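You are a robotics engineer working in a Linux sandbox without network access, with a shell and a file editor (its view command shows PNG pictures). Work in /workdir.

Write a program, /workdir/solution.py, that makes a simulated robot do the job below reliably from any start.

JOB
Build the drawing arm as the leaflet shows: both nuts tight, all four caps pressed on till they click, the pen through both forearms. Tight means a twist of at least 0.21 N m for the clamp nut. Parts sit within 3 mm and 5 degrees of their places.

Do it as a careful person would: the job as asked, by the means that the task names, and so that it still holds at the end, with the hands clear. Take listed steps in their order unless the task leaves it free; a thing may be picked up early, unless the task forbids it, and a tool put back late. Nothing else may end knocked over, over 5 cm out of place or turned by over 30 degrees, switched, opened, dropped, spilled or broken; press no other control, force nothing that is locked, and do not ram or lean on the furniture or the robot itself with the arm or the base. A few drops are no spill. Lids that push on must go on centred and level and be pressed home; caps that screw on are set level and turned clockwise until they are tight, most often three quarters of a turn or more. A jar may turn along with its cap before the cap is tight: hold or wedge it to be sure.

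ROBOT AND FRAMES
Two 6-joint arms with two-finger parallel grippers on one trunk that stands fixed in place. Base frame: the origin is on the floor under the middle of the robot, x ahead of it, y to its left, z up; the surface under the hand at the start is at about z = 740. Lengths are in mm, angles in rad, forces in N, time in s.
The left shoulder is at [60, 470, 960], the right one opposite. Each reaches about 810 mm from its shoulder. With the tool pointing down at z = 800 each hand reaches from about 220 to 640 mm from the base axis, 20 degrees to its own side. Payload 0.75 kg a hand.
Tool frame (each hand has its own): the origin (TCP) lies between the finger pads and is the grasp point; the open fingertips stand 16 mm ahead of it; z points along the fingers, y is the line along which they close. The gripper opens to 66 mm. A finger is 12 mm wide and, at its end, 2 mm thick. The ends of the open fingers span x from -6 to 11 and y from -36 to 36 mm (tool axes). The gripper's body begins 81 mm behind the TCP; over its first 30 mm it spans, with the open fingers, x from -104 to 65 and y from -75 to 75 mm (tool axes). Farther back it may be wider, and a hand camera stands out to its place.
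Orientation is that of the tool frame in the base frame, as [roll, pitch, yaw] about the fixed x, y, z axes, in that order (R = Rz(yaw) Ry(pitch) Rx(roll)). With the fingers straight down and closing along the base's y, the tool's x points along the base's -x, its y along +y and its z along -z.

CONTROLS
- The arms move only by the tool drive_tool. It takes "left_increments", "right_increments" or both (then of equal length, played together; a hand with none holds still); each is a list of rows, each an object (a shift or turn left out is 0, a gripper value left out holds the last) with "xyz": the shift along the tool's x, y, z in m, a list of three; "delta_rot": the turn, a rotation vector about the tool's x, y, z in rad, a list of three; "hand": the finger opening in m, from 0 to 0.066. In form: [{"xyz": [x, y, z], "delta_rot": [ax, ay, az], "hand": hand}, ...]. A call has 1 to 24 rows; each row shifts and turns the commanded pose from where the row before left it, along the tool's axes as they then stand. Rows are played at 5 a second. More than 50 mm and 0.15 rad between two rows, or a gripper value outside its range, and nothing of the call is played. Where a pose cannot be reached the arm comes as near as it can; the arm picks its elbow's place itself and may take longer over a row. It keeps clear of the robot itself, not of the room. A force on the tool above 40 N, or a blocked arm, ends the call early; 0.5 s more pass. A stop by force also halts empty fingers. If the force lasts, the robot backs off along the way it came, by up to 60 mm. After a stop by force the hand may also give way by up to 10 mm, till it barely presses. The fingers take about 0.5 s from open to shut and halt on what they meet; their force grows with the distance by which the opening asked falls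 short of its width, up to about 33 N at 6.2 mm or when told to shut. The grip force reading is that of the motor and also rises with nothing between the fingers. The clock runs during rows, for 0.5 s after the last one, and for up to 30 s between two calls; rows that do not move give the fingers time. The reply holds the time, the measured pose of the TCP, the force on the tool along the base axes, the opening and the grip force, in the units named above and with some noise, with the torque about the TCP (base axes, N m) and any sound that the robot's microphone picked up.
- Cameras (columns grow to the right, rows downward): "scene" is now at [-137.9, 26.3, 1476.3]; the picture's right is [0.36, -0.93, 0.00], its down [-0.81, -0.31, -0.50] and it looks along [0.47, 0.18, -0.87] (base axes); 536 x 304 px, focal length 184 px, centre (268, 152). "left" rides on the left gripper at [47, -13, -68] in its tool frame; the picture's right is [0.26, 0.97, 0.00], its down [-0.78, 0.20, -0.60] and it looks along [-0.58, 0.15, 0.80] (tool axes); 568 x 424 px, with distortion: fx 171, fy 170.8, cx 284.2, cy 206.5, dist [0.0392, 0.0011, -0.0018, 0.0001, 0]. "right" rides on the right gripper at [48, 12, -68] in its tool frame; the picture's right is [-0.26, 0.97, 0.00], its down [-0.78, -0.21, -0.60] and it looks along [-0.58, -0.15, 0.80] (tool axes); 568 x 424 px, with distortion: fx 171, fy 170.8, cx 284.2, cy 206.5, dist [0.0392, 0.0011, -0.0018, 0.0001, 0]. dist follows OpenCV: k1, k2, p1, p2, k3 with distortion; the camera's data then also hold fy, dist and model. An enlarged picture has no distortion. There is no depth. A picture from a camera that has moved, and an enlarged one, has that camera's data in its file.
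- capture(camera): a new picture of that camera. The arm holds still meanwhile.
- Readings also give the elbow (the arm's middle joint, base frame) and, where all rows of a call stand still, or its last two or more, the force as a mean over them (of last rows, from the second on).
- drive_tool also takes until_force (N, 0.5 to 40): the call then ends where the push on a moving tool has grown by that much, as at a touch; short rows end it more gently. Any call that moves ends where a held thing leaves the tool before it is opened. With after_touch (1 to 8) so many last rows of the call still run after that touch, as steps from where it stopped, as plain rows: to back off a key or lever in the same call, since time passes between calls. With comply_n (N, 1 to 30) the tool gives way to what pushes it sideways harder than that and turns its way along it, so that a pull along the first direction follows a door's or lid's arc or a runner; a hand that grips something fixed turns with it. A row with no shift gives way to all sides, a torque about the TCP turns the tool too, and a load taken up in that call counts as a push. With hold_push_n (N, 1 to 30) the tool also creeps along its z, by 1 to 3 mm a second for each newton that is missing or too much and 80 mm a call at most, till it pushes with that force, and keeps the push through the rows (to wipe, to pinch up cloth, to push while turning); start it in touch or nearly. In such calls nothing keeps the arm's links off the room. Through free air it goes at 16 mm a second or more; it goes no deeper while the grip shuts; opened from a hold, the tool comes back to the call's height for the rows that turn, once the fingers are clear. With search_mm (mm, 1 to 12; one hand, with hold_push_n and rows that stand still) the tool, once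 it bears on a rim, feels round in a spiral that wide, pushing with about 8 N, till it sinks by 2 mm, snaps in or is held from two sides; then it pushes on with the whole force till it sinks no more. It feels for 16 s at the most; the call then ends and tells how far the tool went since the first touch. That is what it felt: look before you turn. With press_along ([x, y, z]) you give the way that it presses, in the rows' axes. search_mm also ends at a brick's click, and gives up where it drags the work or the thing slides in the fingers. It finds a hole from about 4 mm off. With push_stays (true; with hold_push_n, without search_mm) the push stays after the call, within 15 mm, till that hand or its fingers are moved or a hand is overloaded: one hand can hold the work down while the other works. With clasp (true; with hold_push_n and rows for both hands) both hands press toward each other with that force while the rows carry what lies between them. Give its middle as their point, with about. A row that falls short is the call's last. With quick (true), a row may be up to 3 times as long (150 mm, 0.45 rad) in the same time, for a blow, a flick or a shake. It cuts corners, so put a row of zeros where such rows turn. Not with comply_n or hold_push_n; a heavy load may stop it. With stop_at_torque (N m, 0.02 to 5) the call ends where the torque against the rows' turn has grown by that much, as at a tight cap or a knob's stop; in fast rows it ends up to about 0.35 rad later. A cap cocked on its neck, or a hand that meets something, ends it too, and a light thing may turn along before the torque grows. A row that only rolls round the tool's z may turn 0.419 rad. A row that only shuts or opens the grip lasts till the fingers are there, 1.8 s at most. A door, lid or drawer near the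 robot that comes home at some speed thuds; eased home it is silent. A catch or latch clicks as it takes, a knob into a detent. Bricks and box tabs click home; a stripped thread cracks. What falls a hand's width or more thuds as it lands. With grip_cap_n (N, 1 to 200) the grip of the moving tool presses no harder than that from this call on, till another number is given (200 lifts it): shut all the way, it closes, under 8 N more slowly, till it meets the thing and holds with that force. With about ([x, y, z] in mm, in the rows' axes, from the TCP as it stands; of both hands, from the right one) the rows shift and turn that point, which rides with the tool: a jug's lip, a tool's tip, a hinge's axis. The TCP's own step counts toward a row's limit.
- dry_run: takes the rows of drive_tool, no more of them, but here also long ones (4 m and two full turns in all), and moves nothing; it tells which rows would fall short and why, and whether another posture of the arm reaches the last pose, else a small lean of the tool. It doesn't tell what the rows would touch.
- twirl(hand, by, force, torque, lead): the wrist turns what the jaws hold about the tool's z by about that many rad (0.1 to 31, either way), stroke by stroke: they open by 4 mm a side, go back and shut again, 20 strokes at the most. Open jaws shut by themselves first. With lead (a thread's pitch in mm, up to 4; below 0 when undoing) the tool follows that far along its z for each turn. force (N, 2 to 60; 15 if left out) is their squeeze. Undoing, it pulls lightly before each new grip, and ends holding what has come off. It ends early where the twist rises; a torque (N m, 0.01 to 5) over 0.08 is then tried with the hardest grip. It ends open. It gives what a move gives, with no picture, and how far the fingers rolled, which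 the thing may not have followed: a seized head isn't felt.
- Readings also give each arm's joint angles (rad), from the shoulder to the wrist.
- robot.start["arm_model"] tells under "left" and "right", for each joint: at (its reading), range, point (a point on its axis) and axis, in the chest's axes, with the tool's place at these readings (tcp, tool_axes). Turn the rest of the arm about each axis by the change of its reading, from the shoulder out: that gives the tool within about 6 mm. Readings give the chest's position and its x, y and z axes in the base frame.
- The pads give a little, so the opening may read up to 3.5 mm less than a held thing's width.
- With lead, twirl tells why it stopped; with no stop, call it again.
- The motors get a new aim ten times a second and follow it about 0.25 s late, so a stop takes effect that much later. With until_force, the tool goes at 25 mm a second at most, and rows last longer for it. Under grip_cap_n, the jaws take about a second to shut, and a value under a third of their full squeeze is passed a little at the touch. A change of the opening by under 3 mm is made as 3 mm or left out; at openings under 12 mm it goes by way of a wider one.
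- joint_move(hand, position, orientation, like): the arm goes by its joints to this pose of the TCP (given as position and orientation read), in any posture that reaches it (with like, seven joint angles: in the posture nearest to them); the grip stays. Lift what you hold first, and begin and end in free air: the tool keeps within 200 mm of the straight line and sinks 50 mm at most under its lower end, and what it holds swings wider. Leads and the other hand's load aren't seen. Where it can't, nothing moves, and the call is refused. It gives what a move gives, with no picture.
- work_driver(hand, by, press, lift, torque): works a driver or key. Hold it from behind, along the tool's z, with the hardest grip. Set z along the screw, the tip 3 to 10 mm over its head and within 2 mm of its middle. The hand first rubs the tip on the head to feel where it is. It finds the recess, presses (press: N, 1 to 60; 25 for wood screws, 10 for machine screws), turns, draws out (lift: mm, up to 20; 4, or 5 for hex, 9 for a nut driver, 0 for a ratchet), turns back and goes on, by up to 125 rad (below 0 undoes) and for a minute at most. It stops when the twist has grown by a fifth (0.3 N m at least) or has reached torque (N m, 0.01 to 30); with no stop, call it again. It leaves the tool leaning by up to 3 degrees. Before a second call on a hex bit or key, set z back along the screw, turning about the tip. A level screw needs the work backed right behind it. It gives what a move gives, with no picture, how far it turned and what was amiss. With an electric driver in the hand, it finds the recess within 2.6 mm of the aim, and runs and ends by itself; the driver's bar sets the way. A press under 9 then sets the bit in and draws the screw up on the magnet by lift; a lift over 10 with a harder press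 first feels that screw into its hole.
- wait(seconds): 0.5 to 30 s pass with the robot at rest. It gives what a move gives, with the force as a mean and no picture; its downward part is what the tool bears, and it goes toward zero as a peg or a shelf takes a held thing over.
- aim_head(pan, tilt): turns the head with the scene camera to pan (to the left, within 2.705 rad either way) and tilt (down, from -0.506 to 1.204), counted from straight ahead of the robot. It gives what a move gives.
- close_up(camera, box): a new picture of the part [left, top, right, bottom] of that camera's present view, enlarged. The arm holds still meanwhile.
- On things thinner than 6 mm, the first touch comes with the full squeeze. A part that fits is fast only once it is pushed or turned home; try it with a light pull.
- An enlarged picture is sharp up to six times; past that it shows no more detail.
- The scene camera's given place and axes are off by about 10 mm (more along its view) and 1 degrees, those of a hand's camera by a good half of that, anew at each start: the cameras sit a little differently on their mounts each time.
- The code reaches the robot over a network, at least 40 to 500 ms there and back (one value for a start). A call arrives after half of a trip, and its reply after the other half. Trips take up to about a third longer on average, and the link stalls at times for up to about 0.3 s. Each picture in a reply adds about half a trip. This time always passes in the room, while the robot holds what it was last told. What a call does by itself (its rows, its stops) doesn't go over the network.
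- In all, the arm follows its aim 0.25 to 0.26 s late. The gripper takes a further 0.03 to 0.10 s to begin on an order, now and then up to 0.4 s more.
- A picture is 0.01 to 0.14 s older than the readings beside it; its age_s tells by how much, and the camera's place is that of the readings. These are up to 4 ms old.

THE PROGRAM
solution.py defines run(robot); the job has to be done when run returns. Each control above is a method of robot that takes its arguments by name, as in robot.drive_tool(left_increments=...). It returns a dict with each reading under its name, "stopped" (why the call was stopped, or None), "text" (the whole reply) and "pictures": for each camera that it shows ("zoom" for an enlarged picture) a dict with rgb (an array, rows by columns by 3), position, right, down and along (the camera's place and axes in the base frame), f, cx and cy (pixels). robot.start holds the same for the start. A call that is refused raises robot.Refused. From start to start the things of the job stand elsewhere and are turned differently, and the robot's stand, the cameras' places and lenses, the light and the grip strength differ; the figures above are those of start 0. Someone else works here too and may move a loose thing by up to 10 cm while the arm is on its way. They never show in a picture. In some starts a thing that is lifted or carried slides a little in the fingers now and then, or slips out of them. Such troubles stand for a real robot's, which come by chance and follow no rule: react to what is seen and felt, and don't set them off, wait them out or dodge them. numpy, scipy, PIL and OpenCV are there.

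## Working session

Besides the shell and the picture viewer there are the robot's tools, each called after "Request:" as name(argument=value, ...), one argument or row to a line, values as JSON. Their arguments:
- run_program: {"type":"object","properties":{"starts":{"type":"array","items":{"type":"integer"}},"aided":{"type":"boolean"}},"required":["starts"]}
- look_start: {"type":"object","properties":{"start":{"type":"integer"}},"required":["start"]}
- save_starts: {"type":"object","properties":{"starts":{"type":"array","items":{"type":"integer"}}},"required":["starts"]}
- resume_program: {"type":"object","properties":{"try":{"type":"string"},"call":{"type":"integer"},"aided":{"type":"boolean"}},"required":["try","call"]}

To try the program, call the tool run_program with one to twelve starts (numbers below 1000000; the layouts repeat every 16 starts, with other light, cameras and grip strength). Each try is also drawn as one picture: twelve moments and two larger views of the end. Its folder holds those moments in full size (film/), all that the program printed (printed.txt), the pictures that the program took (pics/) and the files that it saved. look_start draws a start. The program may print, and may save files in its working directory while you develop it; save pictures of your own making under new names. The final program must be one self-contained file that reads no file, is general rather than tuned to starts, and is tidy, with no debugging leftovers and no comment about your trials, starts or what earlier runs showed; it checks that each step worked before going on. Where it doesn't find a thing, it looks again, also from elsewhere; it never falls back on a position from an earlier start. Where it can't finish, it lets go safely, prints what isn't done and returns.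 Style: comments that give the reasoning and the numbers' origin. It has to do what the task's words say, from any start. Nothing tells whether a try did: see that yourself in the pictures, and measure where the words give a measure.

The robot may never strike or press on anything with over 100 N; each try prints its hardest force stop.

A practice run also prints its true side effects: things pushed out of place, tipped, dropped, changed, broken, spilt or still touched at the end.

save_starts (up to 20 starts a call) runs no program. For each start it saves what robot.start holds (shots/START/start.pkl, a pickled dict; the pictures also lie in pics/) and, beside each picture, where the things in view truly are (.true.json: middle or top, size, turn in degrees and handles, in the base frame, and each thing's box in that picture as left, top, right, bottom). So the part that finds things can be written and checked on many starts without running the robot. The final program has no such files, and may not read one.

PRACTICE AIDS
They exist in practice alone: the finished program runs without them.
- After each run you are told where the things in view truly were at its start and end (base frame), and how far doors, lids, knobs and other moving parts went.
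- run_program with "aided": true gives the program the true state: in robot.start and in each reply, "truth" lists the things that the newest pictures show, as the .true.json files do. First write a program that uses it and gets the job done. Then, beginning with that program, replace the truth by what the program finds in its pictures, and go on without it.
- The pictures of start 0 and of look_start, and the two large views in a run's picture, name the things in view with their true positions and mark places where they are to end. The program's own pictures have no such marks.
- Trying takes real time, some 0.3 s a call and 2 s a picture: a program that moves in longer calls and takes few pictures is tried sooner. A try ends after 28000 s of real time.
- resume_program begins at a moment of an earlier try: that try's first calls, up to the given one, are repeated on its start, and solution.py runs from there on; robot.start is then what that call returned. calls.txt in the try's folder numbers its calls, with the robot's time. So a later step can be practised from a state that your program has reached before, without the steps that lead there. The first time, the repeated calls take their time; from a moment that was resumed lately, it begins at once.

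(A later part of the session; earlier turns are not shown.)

```bash
cd /workdir && ls && wc -l src/* && cat src/d_arm.py
```

```text
an1.py
an10.py
an11.py
an12.py
an13.py
an14.py
an15.py
an16.py
an17.py
an18.py
an19.py
an2.py
an20.py
an21.py
an22.py
an23.py
an24.py
an25.py
an26.py
an3.py
an30.py
an31.py
an32.py
an33.py
an34.py
an35.py
an36.py
an37.py
an38.py
an39.py
an4.py
an5.py
an6.py
an7.py
an8.py
an9.py
ba0.py
build.py
dev.py
e2.py
e3.py
e4.py
e5.py
e6.py
e7.py
e8.py
ed.py
last.sh
lg.sh
lib0.py
lib1.py
m_base.py
m_parts.py
mock.py
mont.py
old_chain.py
pics
plot.py
rec.pkl
runs
shots
solution.py
src
src_025
start0
t
tri.py
v
   241 src/a_geom.py
   188 src/b_vision.py
   185 src/c_kit.py
   360 src/d_arm.py
    56 src/e_calibrate.py
   277 src/f_world.py
   211 src/g_plan.py
   310 src/h_work.py
   432 src/i_build.py
  2260 total
# ----------------------------------------------------------------------------------------------
# The arms.
# ----------------------------------------------------------------------------------------------

DOWN = frame(axes=np.diag([-1.0, 1.0, -1.0]))  # fingers down, closing along y, camera on the robot's side
STRETCH = 585.0  # most from shoulder to wrist; fully stretched (606) friction reads as a 40 N load
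TURNING = [0, 1, 3, 4, 5, 6]  # the third of the seven listed joints is a dummy


class Trouble(Exception):
    """A step did not work out."""


class Chain:
    """An arm's six joints (waist, shoulder, elbow, roll, pitch, twist), from the robot's arm model."""

    def __init__(self, model, chest):
        self.home = np.array(model['at'])[TURNING]
        self.range = np.array(model['range'])[TURNING]
        self.points = at(chest, np.array(model['point'])[TURNING])
        self.axes = unit(np.array(model['axis'])[TURNING] @ chest[:3, :3].T)
        self.tool = chest @ frame(model['tcp'], Rotation.from_matrix(np.array(model['tool_axes']).T).as_matrix())
        self.shoulder, elbow, wrist = self.points[[1, 2, 4]]
        self.upper, self.lower = elbow - self.shoulder, wrist - elbow
        self.wrist_in_tool = at(inv(self.tool), wrist)
        self.clockwise = np.sign(self.axes[5] @ self.tool[:3, 2])  # the two arms count their last joint oppositely

    def forward(self, angles):
        """The tool's pose, and how its place and turn (base axes) change with each joint."""
        pose, points, axes = np.eye(4), [], []
        for point, axis, angle in zip(self.points, self.axes, angles - self.home):
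            points.append(at(pose, point))
            axes.append(pose[:3, :3] @ axis)
            spin = turn(axis * angle)[:3, :3]
            pose = pose @ frame(point - spin @ point, spin)
        pose = pose @ self.tool
        return pose, np.hstack([np.cross(axes, pose[:3, 3] - points), axes]).T

    def stretch(self, pose):
        return norm(at(pose, self.wrist_in_tool) - self.shoulder)

    def inverse(self, pose):
        """The joint angles for a pose. The model's axes meet only nearly; a second pass takes out what that leaves."""
        angles = self.rough_inverse(pose)
        return angles + wrap(angles - self.rough_inverse(self.forward(angles)[0]))

    def rough_inverse(self, pose):
        """Closed form, with the elbow up and the wrist bent the way it is at the start."""
        axes, change = self.axes, np.zeros(6)
        way = at(pose, self.wrist_in_tool) - self.shoulder
        change[0] = angle_about(axes[0], self.upper + self.lower, way)
        spin = turn(axes[0] * change[0])[:3, :3]
        a, b = norm(self.upper), norm(self.lower)
        bend = angle_about(axes[2], self.upper, self.lower)
        change[2] = math.copysign(math.acos(np.clip((way @ way - a * a - b * b) / (2 * a * b), -1, 1)), bend) - bend
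        elbow = turn(axes[2] * change[2])[:3, :3]
        change[1] = angle_about(axes[1], self.upper + elbow @ self.lower, way @ spin)
        rest = (spin @ turn(axes[1] * change[1])[:3, :3] @ elbow).T @ pose[:3, :3]
        change[3] = angle_about(axes[3], self.tool[:3, 2], rest[:, 2])
        rest = turn(-axes[3] * change[3])[:3, :3] @ rest
        change[4] = angle_about(axes[4], self.tool[:3, 2], rest[:, 2])
        rest = turn(-axes[4] * change[4])[:3, :3] @ rest
        change[5] = angle_about(axes[5], self.tool[:3, 0], rest[:, 0])
        return wrap(self.home + change)


class Link:
    """The robot, its newest reply, and what its microphone has heard."""

    def __init__(self, robot):
        self.robot, self.reply = robot, robot.start
        self.calls, self.sounds = 0, []

    def call(self, name, **arguments):
        self.calls += 1
        try:
            reply = getattr(self.robot, name)(**arguments)
        except self.robot.Refused as refusal:
            raise Trouble(f'{name} was refused: {refusal}')
        self.reply = {**self.reply, **reply}
        if reply.get('heard'):
            self.sounds.append(str(reply['heard']))
        return reply

    def count(self, sound):
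        return sum(heard.count(sound) for heard in self.sounds)


class Arm:
    """One arm, steered in true poses: it allows for its readings' errors and for its joints' friction."""

    # Joint stiffness (N mm / rad), from how far each joint lags its aim when the tool presses.
    STIFFNESS = np.array([80, 260, 240, 25, 100, 15]) * 1e3
    # A joint comes to rest SAG beyond its aim, less FRICTION in the sense that it was turning (rad).
    SAG = np.array([0, 16.5, 6, 0, 0, 0]) * 1e-3
    FRICTION = np.array([3, 19.5, 6, 2, 3, 3]) * 1e-3

    def __init__(self, link, side):
        self.link, self.side, self.sign = link, side, 1 if side == 'left' else -1
        start = link.robot.start
        self.chain = Chain(start['arm_model'][side], frame(start['chest position'], np.array(start['chest axes']).T))
        self.lens = start['pictures'][side]
        self.given_mount = inv(self.read()) @ camera_pose(self.lens)
        # What the calibration finds: where the arm's foot and camera sit, and each joint's zero.
        self.foot, self.mount, self.zero = np.eye(4), self.given_mount, np.zeros(6)
        self.aim, self.synced = self.read(), 0  # the commanded pose, and the call at which it was last set outright
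        self.bias, self.sense = np.zeros(6), np.zeros(6)  # each joint's learnt extra sag, and how it last turned
        self.idle_pushes = [2.3]  # what the push reads on the way down through free air
        self.gain = 1.0  # for the camera's colours
        self.load = None  # (part, its pose in the tool's frame) while the hand holds something
        self.gripped = None  # the opening on that part

    def read(self):
        reply = self.link.reply
        return frame(reply[self.side + '_position'], Rotation.from_euler('xyz', reply[self.side + '_orientation']).as_matrix())

    @property
    def angles(self):
        return self.chain.inverse(self.read())

    @property
    def wrist(self):
        return self.angles[5] * self.chain.clockwise

    @property
    def opening(self):
        return self.link.reply[self.side + '_opening']

    @property
    def pose(self):
        return self.pose_at(self.angles)

    @property
    def offset(self):
        """How far the shoulder truly is from where the robot believes it."""
        return at(self.foot, self.chain.shoulder) - self.chain.shoulder

    @property
    def push(self):
        """The downward force that the shoulder's torque tells of; the other joints' friction does not show in it."""
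        reply, lever = self.link.reply, self.chain.forward(self.angles)[1][:, 1]
        return float((lever[:3] @ reply[self.side + '_contact_force'] + lever[3:] @ reply[self.side + '_moment'] * 1000) / lever[2])

    @property
    def torque(self):
        """The twist against a clockwise roll, with the joint's own friction (about 0.05 N m)."""
        return float(-np.array(self.link.reply[self.side + '_moment']) @ self.read()[:3, 2])

    def pose_at(self, angles):
        return self.foot @ self.chain.forward(angles + self.zero)[0]

    def angles_for(self, pose):
        return self.chain.inverse(inv(self.foot) @ pose) - self.zero

    def strain(self, pose):
        """How near a pose is to the arm's limits: 0 at ease, 1 at a limit, more beyond."""
        pose = frame(-self.offset) @ pose
        stretch = (self.chain.stretch(pose) - STRETCH) / 60 + 1
        if stretch > 1:
            return stretch
        angles = self.chain.rough_inverse(pose)
        room = np.minimum(angles - self.chain.range[:, 0], self.chain.range[:, 1] - angles).min()
        # A straight wrist, or a forearm rolled far over, makes small moves of the tool large ones of the joints.
        return max(0.0, stretch, 1.25 - room / 0.4, 2 - angles[4] / 0.35, abs(angles[3]) / 0.6 - 1.5)

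    def miss(self, pose, point):
        """The shift that would take a point of the tool to where it is in a pose, and the turn about the vertical."""
        return np.r_[at(pose, point) - at(self.pose, point), gap(self.pose, pose)[5]]

    def play(self, aims, opening=None, wait=0, **options):
        """Sends aims (as read) to the robot, one a row, with more rows between them where they lie far apart.

        The fingers start at once; the arm waits for them for so many rows.
        """
        rows, last = [{} for _ in range(wait)], self.aim
        for aim in aims:
            way = gap(last, aim)
            count = int(max(norm(way[:3]) / 48, norm(way[3:]) / 0.145)) + 1
            for pose in [moved(last, way * (k + 1) / count) for k in range(count)]:
                step = twist(inv(last) @ pose)
                rows.append({'xyz': (step[:3] / 1000).tolist(), 'delta_rot': step[3:].tolist()})
                last = pose
        if opening is not None:
            rows[0]['hand'] = float(np.clip(opening, 0, 66)) / 1000
        self.send(rows, last, **options)

    def send(self, rows, last, **options):
        for first in range(0, len(rows), 24):
            reply = self.link.call('drive_tool', **{self.side + '_increments': rows[first:first + 24]}, **options)
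            if reply['stopped'] or 'short by' in reply['text']:
                self.aim = self.read()  # either way the robot has changed its aim
                self.sync(self.angles)
                raise Trouble(f'the {self.side} arm was stopped: {reply["stopped"] or "it fell short"}')
        self.aim = last
        if self.gripped and abs(self.opening - self.gripped) > 2.4:
            raise Trouble(f'the {self.load[0].kind.name} has slipped')

    def aim_for(self, angles, sense):
        """The joints' aims that bring them to rest at these angles, each arriving in the given sense."""
        # The shoulder's friction grows with the weight's lever; its figures hold for a lever of 500 mm.
        scale = np.array([1, np.clip(abs(self.chain.forward(angles)[1][2, 1]) / 500, 0.6, 1.15), 1, 1, 1, 1])
        return angles - self.bias - scale * (self.SAG - sense * self.FRICTION)

    def follow(self, path, rest=1, learn=0.0, **options):
        """Runs through joint angles, aiming each joint past its goal by as much as its friction holds it back."""
        aims, last, self.sense = [], self.angles, np.zeros(6)
        for angles in path:
            moves = np.abs(angles - last) > 4e-4
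            self.sense, last = np.where(moves, np.sign(angles - last), self.sense), np.where(moves, angles, last)
            aims.append(self.chain.forward(self.aim_for(angles, self.sense))[0])
        self.play(aims + aims[-1:] * rest, **options)
        if learn:
            # Near full reach a hair's breadth at the tool is a large turn of the elbow; that teaches nothing.
            lever = self.chain.forward(path[-1])[1] * np.repeat([1, 400], 3)[:, None]
            miss = np.linalg.solve(lever.T @ lever + 40 ** 2 * np.eye(6), lever.T @ lever @ (self.angles - path[-1]))
            self.bias = np.clip(self.bias + learn * np.clip(miss, -0.012, 0.012), -0.03, 0.03)

    def nudge(self, changes, rest=0, **options):
        """Changes the joints' present aims, which keeps whatever allowance for friction they already hold."""
        aim = self.chain.inverse(self.aim)
        aims = [self.chain.forward(aim + change)[0] for change in changes]
        self.play(aims + aims[-1:] * rest, **options)

    def by_wrist(self, point):
        """The matrix of joint turns that move a point of the tool along x and y, and turn it about the vertical.

        Fine moves are the wrist's: turning the shoulder or the elbow back takes a centimetre of friction first.
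        """
        pose, jacobian = self.chain.forward(self.angles)
        lever = jacobian[:3, 3:] + np.cross(jacobian[3:, 3:].T, pose[:3, :3] @ point).T
        return np.vstack([np.zeros((3, 3)), np.linalg.pinv(np.vstack([lever[:2], 100 * jacobian[5, 3:]]), 0.05) * [1, 1, 100]])

    def sink(self, depth, point=PAD, aside=np.zeros(4), step=2.0):
        """Goes on straight down after a drop_in, while the wrist makes up for a miss."""
        pose = self.pose
        changes = np.array(self.line(pose, shift(z=-depth) @ pose, step)) - self.angles_for(pose)
        changes += np.outer(np.linspace(0, 1, len(changes) + 1)[1:], self.by_wrist(point) @ aside[[0, 1, 3]])
        before, self.sense = self.sense, np.where(np.abs(changes[-1]) > 1e-3, np.sign(changes[-1]), self.sense)
        self.nudge(changes + (self.sense - before) * self.FRICTION * [0, 0, 0, 1, 1, 1], rest=1)

    def descend(self, pose, point=PAD):
        """Sinks to a pose in up to three goes, each of which puts right what the last has missed."""
        for share in (0.7, 1, 1):
            miss = self.miss(pose, point)
            if miss[2] < -1.2 or norm(miss[:2]) > 1.2:
                self.sink(max(-miss[2], 0) * share, point, 0.7 * miss, step=4)
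        if self.miss(pose, point)[2] < -4:
            raise Trouble(f'something is under the {self.side} hand')

    def rub(self, point, centre, size, yaw):
        """Rubs a point of the tool about, keeping up its push: quickly to and fro in the direction in which the
        wrist is stiff, and slowly across that, where only a part that already slides will follow."""
        outward = unit((self.pose[:3, 3] - self.chain.shoulder)[:2])
        across = np.array([-outward[1], outward[0]])
        phases = np.arange(1, 23) / 22 * 2 * np.pi
        ways = [[*(centre + size * (math.sin(4 * phase) * outward + math.sin(phase) * across)), yaw * math.sin(5 * phase)] for phase in phases]
        self.nudge(ways @ self.by_wrist(point).T, rest=2)

    def winding(self, force, point):
        """How far the joints' aims must lead for a point of the tool to push down with a force."""
        pose, jacobian = self.chain.forward(self.angles)
        return jacobian.T @ np.r_[-force * Z, cross(pose[:3, :3] @ point, -force * Z)] / self.STIFFNESS

    def line(self, a, b, step):
        way = gap(a, b)
        count = int(max(norm(way[:3]), norm(way[3:]) * 250) / step) + 1
        return [self.angles_for(moved(a, way * (k + 1) / count)) for k in range(count)]

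    def glide(self, pose, step=12.0, **options):
        """A straight move, at so many mm a row."""
        self.follow(self.line(self.pose, pose, step), **options)

    def drop_in(self, pose, learn):
        """Comes down onto a pose so that every joint arrives turning the way that a further descent turns it."""
        angles = self.angles_for(pose)
        back = self.angles_for(shift(z=6) @ pose) - angles
        back = np.where(back < -2e-3, -1, 1) * np.maximum(np.abs(back), [0.004, 0.008, 0.008, 0.006, 0.006, 0.006])
        self.follow([angles + share * back for share in (1.3, 1.3, 1, 0.6, 0.25, 0)], learn=learn)

    def settle(self, pose, tolerance, point=PAD):
        """Drops in until a point of the tool is that near its goal sideways; the arm's scatter is about 0.5 mm."""
        for count, learn in enumerate((0.8, 0.7, 0.5, 0.5, 0.5)):
            self.drop_in(pose, learn)
            miss = self.miss(pose, point)
            if max(norm(miss[:2]), abs(miss[2]) / 2.2, 60 * norm(gap(self.pose, pose)[3:])) < tolerance * (1 + 0.25 * count):
                break
            if count >= 2 and miss[2] < -6:
                raise Trouble(f'something is under the {self.side} hand')
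        self.idle_pushes.append(self.push)
        say('settled', count + 1, miss[:3], 'push', self.push, 'bias', self.bias * 1000 / [1, 1, 1, 57.3, 57.3, 57.3])

    def grip(self, opening, rows=3, **options):
        """Moves the fingers alone."""
        self.gripped = None
        self.play([self.aim] * rows, opening, **options)

    def roll(self, angle, step=0.41):
        """Turns the last joint alone, clockwise as seen from behind the hand."""
        count = int(abs(angle) / step) + 1
        self.send([{'delta_rot': [0, 0, angle / count]}] * count + [{}], self.aim @ turn(Z * angle))

    def wind(self, angle, step, torque):
        """Rolls until the twist has grown by a torque (N m). Returns why it stopped, if it did, and how far it got."""
        before, count = self.wrist, int(angle / step) + 1
        rows = [{'delta_rot': [0, 0, angle / count]}] * count
        stopped = self.link.call('drive_tool', **{self.side + '_increments': rows}, stop_at_torque=torque)['stopped']
        say('wound', self.wrist - before, self.torque, self.opening, str(stopped)[:40])
        if stopped:
            self.sync(self.angles)
        else:
            self.aim = self.aim @ turn(Z * angle)
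        return stopped, self.wrist - before

    def arc(self, first, last):
        """A way by the joints, at a brisk pace."""
        count = int((np.abs(last - first) / [0.07, 0.07, 0.09, 0.14, 0.14, 0.14]).max()) + 1
        return [first + (last - first) * (k + 1) / count for k in range(count)]

    def swing_to(self, angles, **options):
        self.follow(self.arc(self.angles, angles), **options)

    def raised(self, pose, height):
        """A pose taken up to a height, and drawn in toward the shoulder as far as that needs."""
        pose = shift(z=max(height - pose[2, 3], 0)) @ pose
        inward = unit((self.chain.shoulder - at(pose, self.chain.wrist_in_tool)) * [1, 1, 0])
        while self.chain.stretch(frame(-self.offset) @ pose) > STRETCH + 3:
            pose = frame(2 * inward) @ pose
        return pose

    def sync(self, angles):
        """Sets the joints' aims by an absolute order. Steps alone let the robot's aim drift from the one kept here."""
        aim = self.chain.forward(angles)[0]
        self.link.call('joint_move', hand=self.side, position=aim[:3, 3].tolist(),
                       orientation=Rotation.from_matrix(aim[:3, :3]).as_euler('xyz').tolist(),
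                       like=np.insert(angles, 2, 0).tolist())
        self.aim, self.synced = aim, self.link.calls

    def look(self, points, margin=0.0):
        """An enlarged picture from the hand's camera that takes in these points, with its true pose."""
        box = zoom_box(self.lens, at(inv(self.pose @ self.mount), points), margin)
        view = View(self.link.call('close_up', camera=self.side, box=box)['pictures']['zoom'], self.gain)
        view.angles = self.chain.inverse(view.pose @ inv(self.given_mount))
        tool = self.pose_at(view.angles)
        view.pose, view.tool = tool @ self.mount, tool
        # Round a part the opening reads about 1.2 mm short.
        view.blockers = [(fingers_shape(round(self.opening + (1.2 if self.load else 0))), tool, 0.0)]
        return view


def zoom_box(lens, points, margin):
    """The part of a camera's picture that holds these points (camera frame) with a margin (mm) round them."""
    size = np.array(lens['rgb'].shape[1::-1])
    depth = np.maximum(points[:, 2:], 20)
    ray = points[:, :2] / depth
    pixel = ray * (1 + lens.get('dist', [0])[0] * (ray ** 2).sum(1, keepdims=True)) * lens['f'] + [lens['cx'], lens['cy']]
    low = (pixel - margin * lens['f'] / depth).min(0).clip(0, size)
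    high = (pixel + margin * lens['f'] / depth).max(0).clip(0, size)
    half = size * np.clip(((high - low) / size).max(), 1 / 6, 1) / 2  # past six times a picture gains nothing
    middle = np.clip((low + high) / 2, half, size - half)
    return [int(v) for v in np.r_[middle - half, middle + half]]
```

```bash
cd /workdir && cat src/h_work.py
```

```text
# ----------------------------------------------------------------------------------------------
# Handling: looking, picking up, putting down.
# ----------------------------------------------------------------------------------------------

class Bench:
    """Both arms and the cameras, with what they know of the table."""

    def __init__(self, robot):
        self.link = Link(robot)
        self.arms = [Arm(self.link, 'left'), Arm(self.link, 'right')]
        self.world = self.lens = self.eye = self.gain = None
        self.busy = None  # the arm that is not parked

    # ------------------------------------------------------------------------------ getting ready

    def park_angles(self, arm):
        return arm.angles_for(shift(280, arm.sign * 500, 1030) @ DOWN)  # out of the scene camera's way

    def set_up(self):
        for arm in self.arms:
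            arm.sync(self.park_angles(arm))
        base = self.find_base()
        sightings = []
        for arm in self.arms:
            gains = []
            for angles in calibration_poses(arm, base, 10):
                arm.swing_to(angles, rest=2)
                view = arm.look(at(base, BASE.corners), 20)
                seen, share, information = sight_base(view, base, 1)
                if share > 0.6:
                    sightings.append((arm, view.angles, inv(view.pose) @ seen, information))
                    gains.append(mat_gain(view, seen))
            if len(gains) < 6:
                raise Trouble(f'the {arm.side} hand does not see the base')
            arm.gain = np.median(np.vstack(gains), 0)
            arm.swing_to(self.park_angles(arm))
        self.world = World(solve_calibration(self.arms, sightings, base)[0])
        self.survey(first=True)

    def scene_close_up(self, box):
        return self.link.call('close_up', camera='scene', box=box)['pictures']['zoom']

    def find_base(self):
        """The base's rough pose: the teal patch of its size."""
        for pan in (-0.1, 0.35, -0.55):
            self.link.call('aim_head', pan=pan, tilt=0.87)
            self.lens = self.link.call('capture', camera='scene')['pictures']['scene']
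            wide = View(self.lens, self.lens['rgb'].mean() / self.lens['rgb'].mean((0, 1)))
            for outline in cv2.findContours(wide.painted(TEAL), cv2.RETR_EXTERNAL, cv2.CHAIN_APPROX_NONE)[0]:
                (x, y), sides, angle = cv2.minAreaRect(wide.on_level(outline[:, 0], MAT + 10)[:, :2].astype(np.float32))
                if abs(max(sides) - 235) < 45 and abs(min(sides) - 200) < 40:
                    view = View(self.scene_close_up(zoom_box(self.lens, at(inv(wide.pose), [[x, y, MAT]]), 150)))
                    seen, share, _ = sight_base(view, flat(x, y, MAT, wrap(rad(angle), np.pi / 2)), 0.5)
                    if share > 0.6:
                        return flat(*view.on_level(view.project(seen[:3, 3]), MAT), yaw_of(seen))
        raise Trouble('the base is not to be seen')

    def survey(self, first=False):
        """Finds the base and the loose parts in a mosaic of enlarged pictures from the head's camera."""
        self.park()
        world, wide = self.world, View(self.lens)
        field = [(x, y, 0) for x in (-270, 190) for y in (-620, 500)] + [(130, -370, 120)]
        pixel = wide.project(at(world.mat, field))
        low, high, tile = pixel.min(0).clip(0, wide.size), pixel.max(0).clip(0, wide.size), wide.size // 5
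        steps = [np.linspace(a, b - t, int(np.ceil((b - a) / (t - 3)))).astype(int) for a, b, t in zip(low, high, tile)]
        view = View(stitch([self.scene_close_up(np.r_[corner, corner + tile].tolist()) for corner in itertools.product(*steps)]))
        if first:
            # The base and the mat, whose place the hands have measured, tell where this camera truly is.
            seen = sight_base(view, world.base, 0.5)[0]
            seen = fit([(view, shape, np.eye(4), ()) for shape in (BASE, MAT_SHAPE)], seen, (10, 10, 10, 0.02, 0.02, 0.02),
                       (12, 8, 4, 3))[0]
            self.gain, self.eye = np.median(mat_gain(view, seen), 0), world.base @ inv(seen) @ view.pose
        view.pose, view.gain = self.eye, self.gain
        if not first:
            world.move_base(max((slide(view, BASE, world.base @ turn(Z * yaw), 115) for yaw in np.arange(-14, 15) * 0.05), key=score_of)[1])
            pose = fit([(view, BASE, np.eye(4), world.riders())], world.base, (20, 20, 0.1, 1e-4, 1e-4, 0.2), (16, 12, 8, 4, 3))[0]
            note('survey', view, [(BASE, pose)], pose[:2, 3], np.degrees(yaw_of(pose)))
            world.move_base(flat(*pose[:2, 3], MAT, yaw_of(pose)))
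        world.parts = [part for part in world.parts if part.seated] + find_parts(view, world)
        if first:
            world.stands = {part.kind: flat(*part.pose[:3, 3], yaw_of(part.pose)) for part in world.parts if part.kind.stand}

    # ------------------------------------------------------------------------------ getting about

    def park(self):
        if self.busy:
            self.travel(self.busy, self.busy.pose_at(self.park_angles(self.busy)))
            self.busy = None

    def outline(self, arm):
        """Points on the hand and on what it holds, in the tool's frame."""
        points = [PALM_POINTS, finger_points(round(arm.opening))[::3]]
        return np.vstack(points + ([at(arm.load[1], arm.load[0].shape.edges[::4, :3])] if arm.load else []))

    def travel(self, arm, goal, clear=10, margin=10, **options):
        """Up, across and down again, no higher than needed, so that what slips does not fall far."""
        if self.busy is not arm:
            self.park()
            self.busy = arm
        if self.link.calls > arm.synced + 25 and not arm.load:
            with contextlib.suppress(Trouble):
                arm.sync(arm.chain.inverse(arm.aim))
        terrain, points, start = Terrain(self.world, *(arm.load or [])[:1]), self.outline(arm), arm.pose
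        for height in np.arange(min(start[2, 3], goal[2, 3]), 1040, 15):
            a, b = arm.raised(start, height), arm.raised(goal, height)
            across = arm.arc(arm.angles_for(a), arm.angles_for(b))
            stops = np.array([arm.angles_for(a)] + across)
            checks = np.vstack([stops] + [stops[:-1] + share * np.diff(stops, axis=0) for share in (1 / 3, 2 / 3)])
            if all(terrain.room(at(arm.pose_at(angles), points), margin) > clear for angles in checks):
                break
        up, down = arm.line(start, a, 12), arm.line(b, goal, 12)
        arm.follow(up + up[-1:] + across + across[-1:] + down, **options)
        if (np.abs(arm.angles - down[-1]) > [0.012, 0.03, 0.04, 0.02, 0.02, 0.02]).any():  # far more than friction explains
            say('resync', (arm.angles - down[-1]) * 1000 / [1, 1, 1, 57.3, 57.3, 57.3], arm.bias * 1000 / [1, 1, 1, 57.3, 57.3, 57.3])
            arm.bias = np.zeros(6)
            arm.sync(arm.aim_for(down[-1], 0))

    def viewpoint(self, arm, tool, clear, points):
        """A pose near a tool pose, at least so many mm over it, from which the hand's camera sees these points."""
        terrain, outline, best = Terrain(self.world, *(arm.load or [])[:1]), self.outline(arm), (-np.inf, None)
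        sideways = [np.zeros(3)] + [r * turn(Z * k * np.pi / 4)[:3, 0] for r in (18, 36) for k in range(8)]
        for rise, side in itertools.product((0, 15, 35, 60), sideways):
            pose = frame(side + (clear + rise) * Z) @ tool
            eye = at(inv(pose), (pose @ arm.mount)[:3, 3])
            local = at(inv(pose), points)
            seen = at(inv(arm.mount), local)
            shown = (np.abs(seen[:, :2]) < seen[:, 2:] * [1.2, 0.95]).all(1) & (seen[:, 2] > 45)
            shown &= ~fingers_shape(round(arm.opening)).hides(local, eye, 2.0)
            if arm.load:
                shown &= ~arm.load[0].shape.hides(at(inv(arm.load[1]), local), at(inv(arm.load[1]), eye), 2.0)
            score = shown.mean() - (rise + norm(side)) / 300 - 3 * max(arm.strain(pose) - 1, 0) - 2 * near_trunk(pose)
            if score > best[0] and terrain.room(at(pose, outline), 5) > 6:
                best = score, pose
        return arm.raised(tool, tool[2, 3] + clear + 80) if best[1] is None else best[1]

    # ------------------------------------------------------------------------------ loose parts

    def inspect(self, arm, part, tool):
        """Looks at a loose part from near a tool pose and corrects its pose."""
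        kind, world = part.kind, self.world
        points = at(part.pose, part.shape.edges[::7, :3])
        self.travel(arm, self.viewpoint(arm, tool, 35, points), rest=2)
        for margin in (12, 110):
            view = arm.look(points, margin)
            view.blockers = view.blockers if margin < 50 else [(fingers_shape(round(arm.opening)), view.tool, 2.0)]
            near = sorted((patch for patch in patches(view, world, kind) if not claimed(view, world, patch, world.akin(part))),
                          key=lambda patch: norm(patch.pixel - view.project(part.middle)))
            score, pose = recognise(view, world, kind, [part.pose], [part])
            if score < 0.85 or kind in (SHAFT_CAP, ELBOW_CAP):
                score, pose = max([(score, pose)] + [identify(view, world, kind, patch, [part]) for patch in near[:2]], key=score_of)
            note('inspect', view, [(part.shape, pose)], kind.name, score, gap(part.pose, pose))
            if score > (0.55 if kind is SERVO else 0.65):  # black on black shows few edges
                part.pose = pose
                if kind in STAND_DEPTH and kind in world.stands and norm(gap(world.stands[kind], pose)[:3]) < 6:
                    world.stands[kind] = flat(*pose[:3, 3], yaw_of(pose))
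                return margin < 50
        world.refuted.append((kind, part.middle))
        raise Trouble(f'the {kind.name} is not where it was')

    def take(self, part, move):
        """Closes the hand on a part."""
        arm, grasp, tool = move.arm, move.grasp, move.take.tool
        above = np.clip(at(part.pose, part.shape.corners)[:, 2].max() - at(tool, PAD)[2], 0, 12) + 9
        self.travel(arm, shift(z=above + 8) @ tool, opening=move.take.opening)
        arm.settle(shift(z=above) @ tool, 1.4)
        arm.descend(tool)
        before = arm.pose
        arm.grip(0)
        say('grip', arm.opening, 'miss', gap(tool, before), gap(before, arm.pose))
        if abs(arm.opening + 1.2 - grasp.width) > 2.5:
            raise Trouble(f'the fingers missed the {part.kind.name}')
        # The pads centre the part and square it up; the rest stays as it was when they shut.
        held = inv(arm.pose) @ move.take.pose
        line = held[:3, :3] @ grasp.tool[:3, 1]
        middle = at(held, grasp.middle)
        held = frame(middle * [1, 0, 1]) @ swing(line, Y) @ frame(-middle) @ held
        arm.load, arm.gripped = (part, held), arm.opening

    def lift(self, arm, height, **options):
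        pose = arm.pose
        arm.glide(arm.raised(pose, pose[2, 3] + height), step=5, **options)

    def measure_load(self, arm, views):
        """Fits the held part's pose in the hand; between the pads it can only slide along them and turn about their line."""
        part, held = arm.load
        view, pad = views[0], views[0].tool @ frame(PAD)
        offset = frame(-PAD) @ held
        sights = [(view, part.shape, offset, ()) for view in views]

        def fitted(start, spread, prior):
            pose = fit(sights, start, spread, (12, 8, 4, 3), prior)[0]
            return likeness(view, part.kind, pose @ offset, ()), pose

        def slid(turned, down, reach):
            start = shift(z=-down) @ pad @ turn(Y * turned) @ offset
            return slide(view, part.shape, start, reach, level=False)[1] @ inv(offset)

        # Its tilt is known better from how it lay than from a picture, unless the picture plainly says otherwise.
        found = [fitted(start, (1.5, 0.3, 1.5, 0.004, 0.005, 0.02), pad) for start in (pad, slid(0, 0, 4))]
        starts = [slid(turned, down, 10) for turned in (0, -0.12, 0.12, -0.3, 0.3, -0.5, 0.5, -0.75, 0.75, -1, 1) for down in (0, 6)]
        found += [(score - 0.05, pose) for score, pose in
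                  (fitted(start, (8, 0.3, 8, 0.004, 0.2, 0.02), pad) for start in starts[:2 if max(found, key=score_of)[0] > 0.85 else None])]
        score, pose = max(found, key=score_of)
        note('load', view, [(part.shape, pose @ offset)], part.kind.name, score, twist(inv(pad) @ pose), max(found[:2], key=score_of)[0])
        if score < (0.45 if part.kind is SERVO else 0.58):
            raise Trouble(f'the {part.kind.name} is not in the hand as it should be')
        arm.load = part, inv(view.tool) @ pose @ offset

    def release(self, arm, opening, height=25):
        part, held = arm.load
        part.pose, arm.load, arm.gripped = arm.pose @ held, None, None
        self.lift(arm, height, opening=opening, wait=4)

    def put_down(self, arm, pose, opening):
        """Sets the held part down on the table, the mat, the base or its stand."""
        part = arm.load[0]
        depth = STAND_DEPTH.get(part.kind, 0) * (tilt_of(pose) < 0.1)
        self.travel(arm, shift(z=depth + 18) @ pose @ inv(arm.load[1]), rest=2)
        self.measure_load(arm, [arm.look(at(arm.pose @ arm.load[1], part.shape.corners), 12)])
        tool = pose @ inv(arm.load[1])
        self.check_room(arm, tool)
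        if depth:
            if not self.insert(arm, tool, depth):
                raise Trouble(f'the {part.kind.name} does not go onto its stand')
        else:
            arm.settle(shift(z=7) @ tool, 2.5)
            arm.descend(shift(z=-1) @ tool)
        self.release(arm, opening)

    def check_room(self, arm, tool):
        """The loaded hand's pose differs from the planned one by as much as the part has moved in the fingers."""
        terrain = Terrain(self.world, arm.load[0])
        say('room', arm.strain(tool), terrain.room(at(tool, PALM_POINTS), 5), terrain.room(at(tool, finger_points(round(arm.opening + 1.2))), 1))
        if (arm.strain(tool) > 1.2 or terrain.room(at(tool, PALM_POINTS), 5) < 2
                or terrain.room(at(tool, finger_points(round(arm.opening + 1.2))), 1) < -2):
            raise Trouble(f'the {arm.load[0].kind.name} has turned in the hand')

    # ------------------------------------------------------------------------------ close fits

    def insert(self, arm, tool, entry, home=0.0):
        """Lowers the held part onto a pin or into a pocket that it meets at a height (entry) over its seat.

        The arm's scatter is as large as the play, so the part often lands on the rim; it is then rubbed
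        about until it drops in. A light touch neither turns it in the fingers nor drags the base.
        """
        kind, point = arm.load[0].kind, arm.load[1][:3, 3]
        self.travel(arm, shift(z=entry + 15) @ tool, clear=3, margin=2)
        arm.settle(shift(z=entry + 7) @ tool, 1.2, point)
        for size in (2.3, 2.3, 3.5, 3.5, None):
            if self.feel_down(arm, shift(z=home) @ tool, point, entry - home) < 1.8:
                return True
            miss = arm.miss(tool, point)
            if size:
                arm.rub(point, miss[:2] * (-miss[2] > entry - 1.5), size, 0.02 if kind in (SERVO, SLATE, BAR) else 0.045)
                say('rubbed', -arm.miss(tool, point)[:3], arm.push)
        # It may be home after all, and have slid in the fingers.
        self.measure_load(arm, [arm.look(at(arm.pose @ arm.load[1], kind.shape.corners), 8)])
        return at(arm.pose, arm.load[1][:3, 3])[2] - at(tool, point)[2] < home + 1.8

    def feel_down(self, arm, tool, point, free=np.inf):
        """Sinks toward a pose by small steps until something holds the hand up. Returns how high over the pose.

        Down to the height free nothing can touch yet, and the wrist keeps putting the aim right.
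        """
        usual, lag, miss = np.median(arm.idle_pushes), 0.0, arm.miss(tool, point)
        idle = np.clip(arm.idle_pushes[-1], usual, usual + 1.5)
        for _ in range(40):
            height = -miss[2]
            # Through free air the push reads within 2 N of its usual value, and the hand lags by a millimetre.
            if height < 0.7 or arm.push > idle + (1 if lag > 2.2 else 3.2):
                break
            depth = height - free + 3 if free + 1 < height < free + 4 else np.clip(5 + idle - arm.push, 2, 4)
            depth = min(depth, height + 1.5)
            arm.sink(depth, point, 0.6 * miss * (height > free + 1))
            miss = arm.miss(tool, point)
            short = depth - (height + miss[2])
            lag = 0.0 if short < 1 else lag + short
            say('sunk', -miss[:3], 'lag', lag, 'push', arm.push - idle)
        return -miss[2]

    # ------------------------------------------------------------------------------ after a mishap

    def free_hand(self, arm):
        """Leaves a hand empty and clear of everything."""
        part, arm.gripped = arm.load and arm.load[0], None
        if part and arm.opening > 2.5 and part.kind in STAND_DEPTH and part.kind in self.world.stands:
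            try:
                return self.put_down(arm, self.world.stands[part.kind], arm.opening + 14)
            except Trouble as trouble:
                say('TROUBLE', trouble, loud=True)
        self.let_go(arm)

    def let_go(self, arm):
        """Frees a hand, whatever it holds and however: it feels its way down onto a free spot before it opens."""
        part, arm.gripped = arm.load and arm.load[0], None
        if part and arm.opening > 2.5:
            self.lift(arm, 30)
            terrain = Terrain(self.world, part)
            spots = next(filter(None, (free_spots(self.arms, self.world, terrain, part, nowhere, int(reach))
                                       for reach in np.linspace(part.kind.radius + 20, 10, 5))))
            hang = 2 * part.kind.radius
            tools = [frame(spot + 3 * Z) @ turn(Z * yaw) @ frame(axes=arm.pose[:3, :3]) @ shift(z=-16)
                     for spot in spots for yaw in np.arange(12) * np.pi / 6]
            tool = min(tools, key=lambda tool: arm.strain(shift(z=hang) @ tool) + arm.strain(tool)
                       + (terrain.room(at(tool, PALM_POINTS), 7) < 4) * 9)
            self.travel(arm, shift(z=hang) @ tool, clear=hang)
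            arm.drop_in(shift(z=hang - 6) @ tool, 0.5)
            say('let go at', self.feel_down(arm, tool, PAD))
        arm.load = None
        self.lift(arm, 40, opening=min(arm.opening + 12, 66), wait=4, grip_cap_n=200)
```

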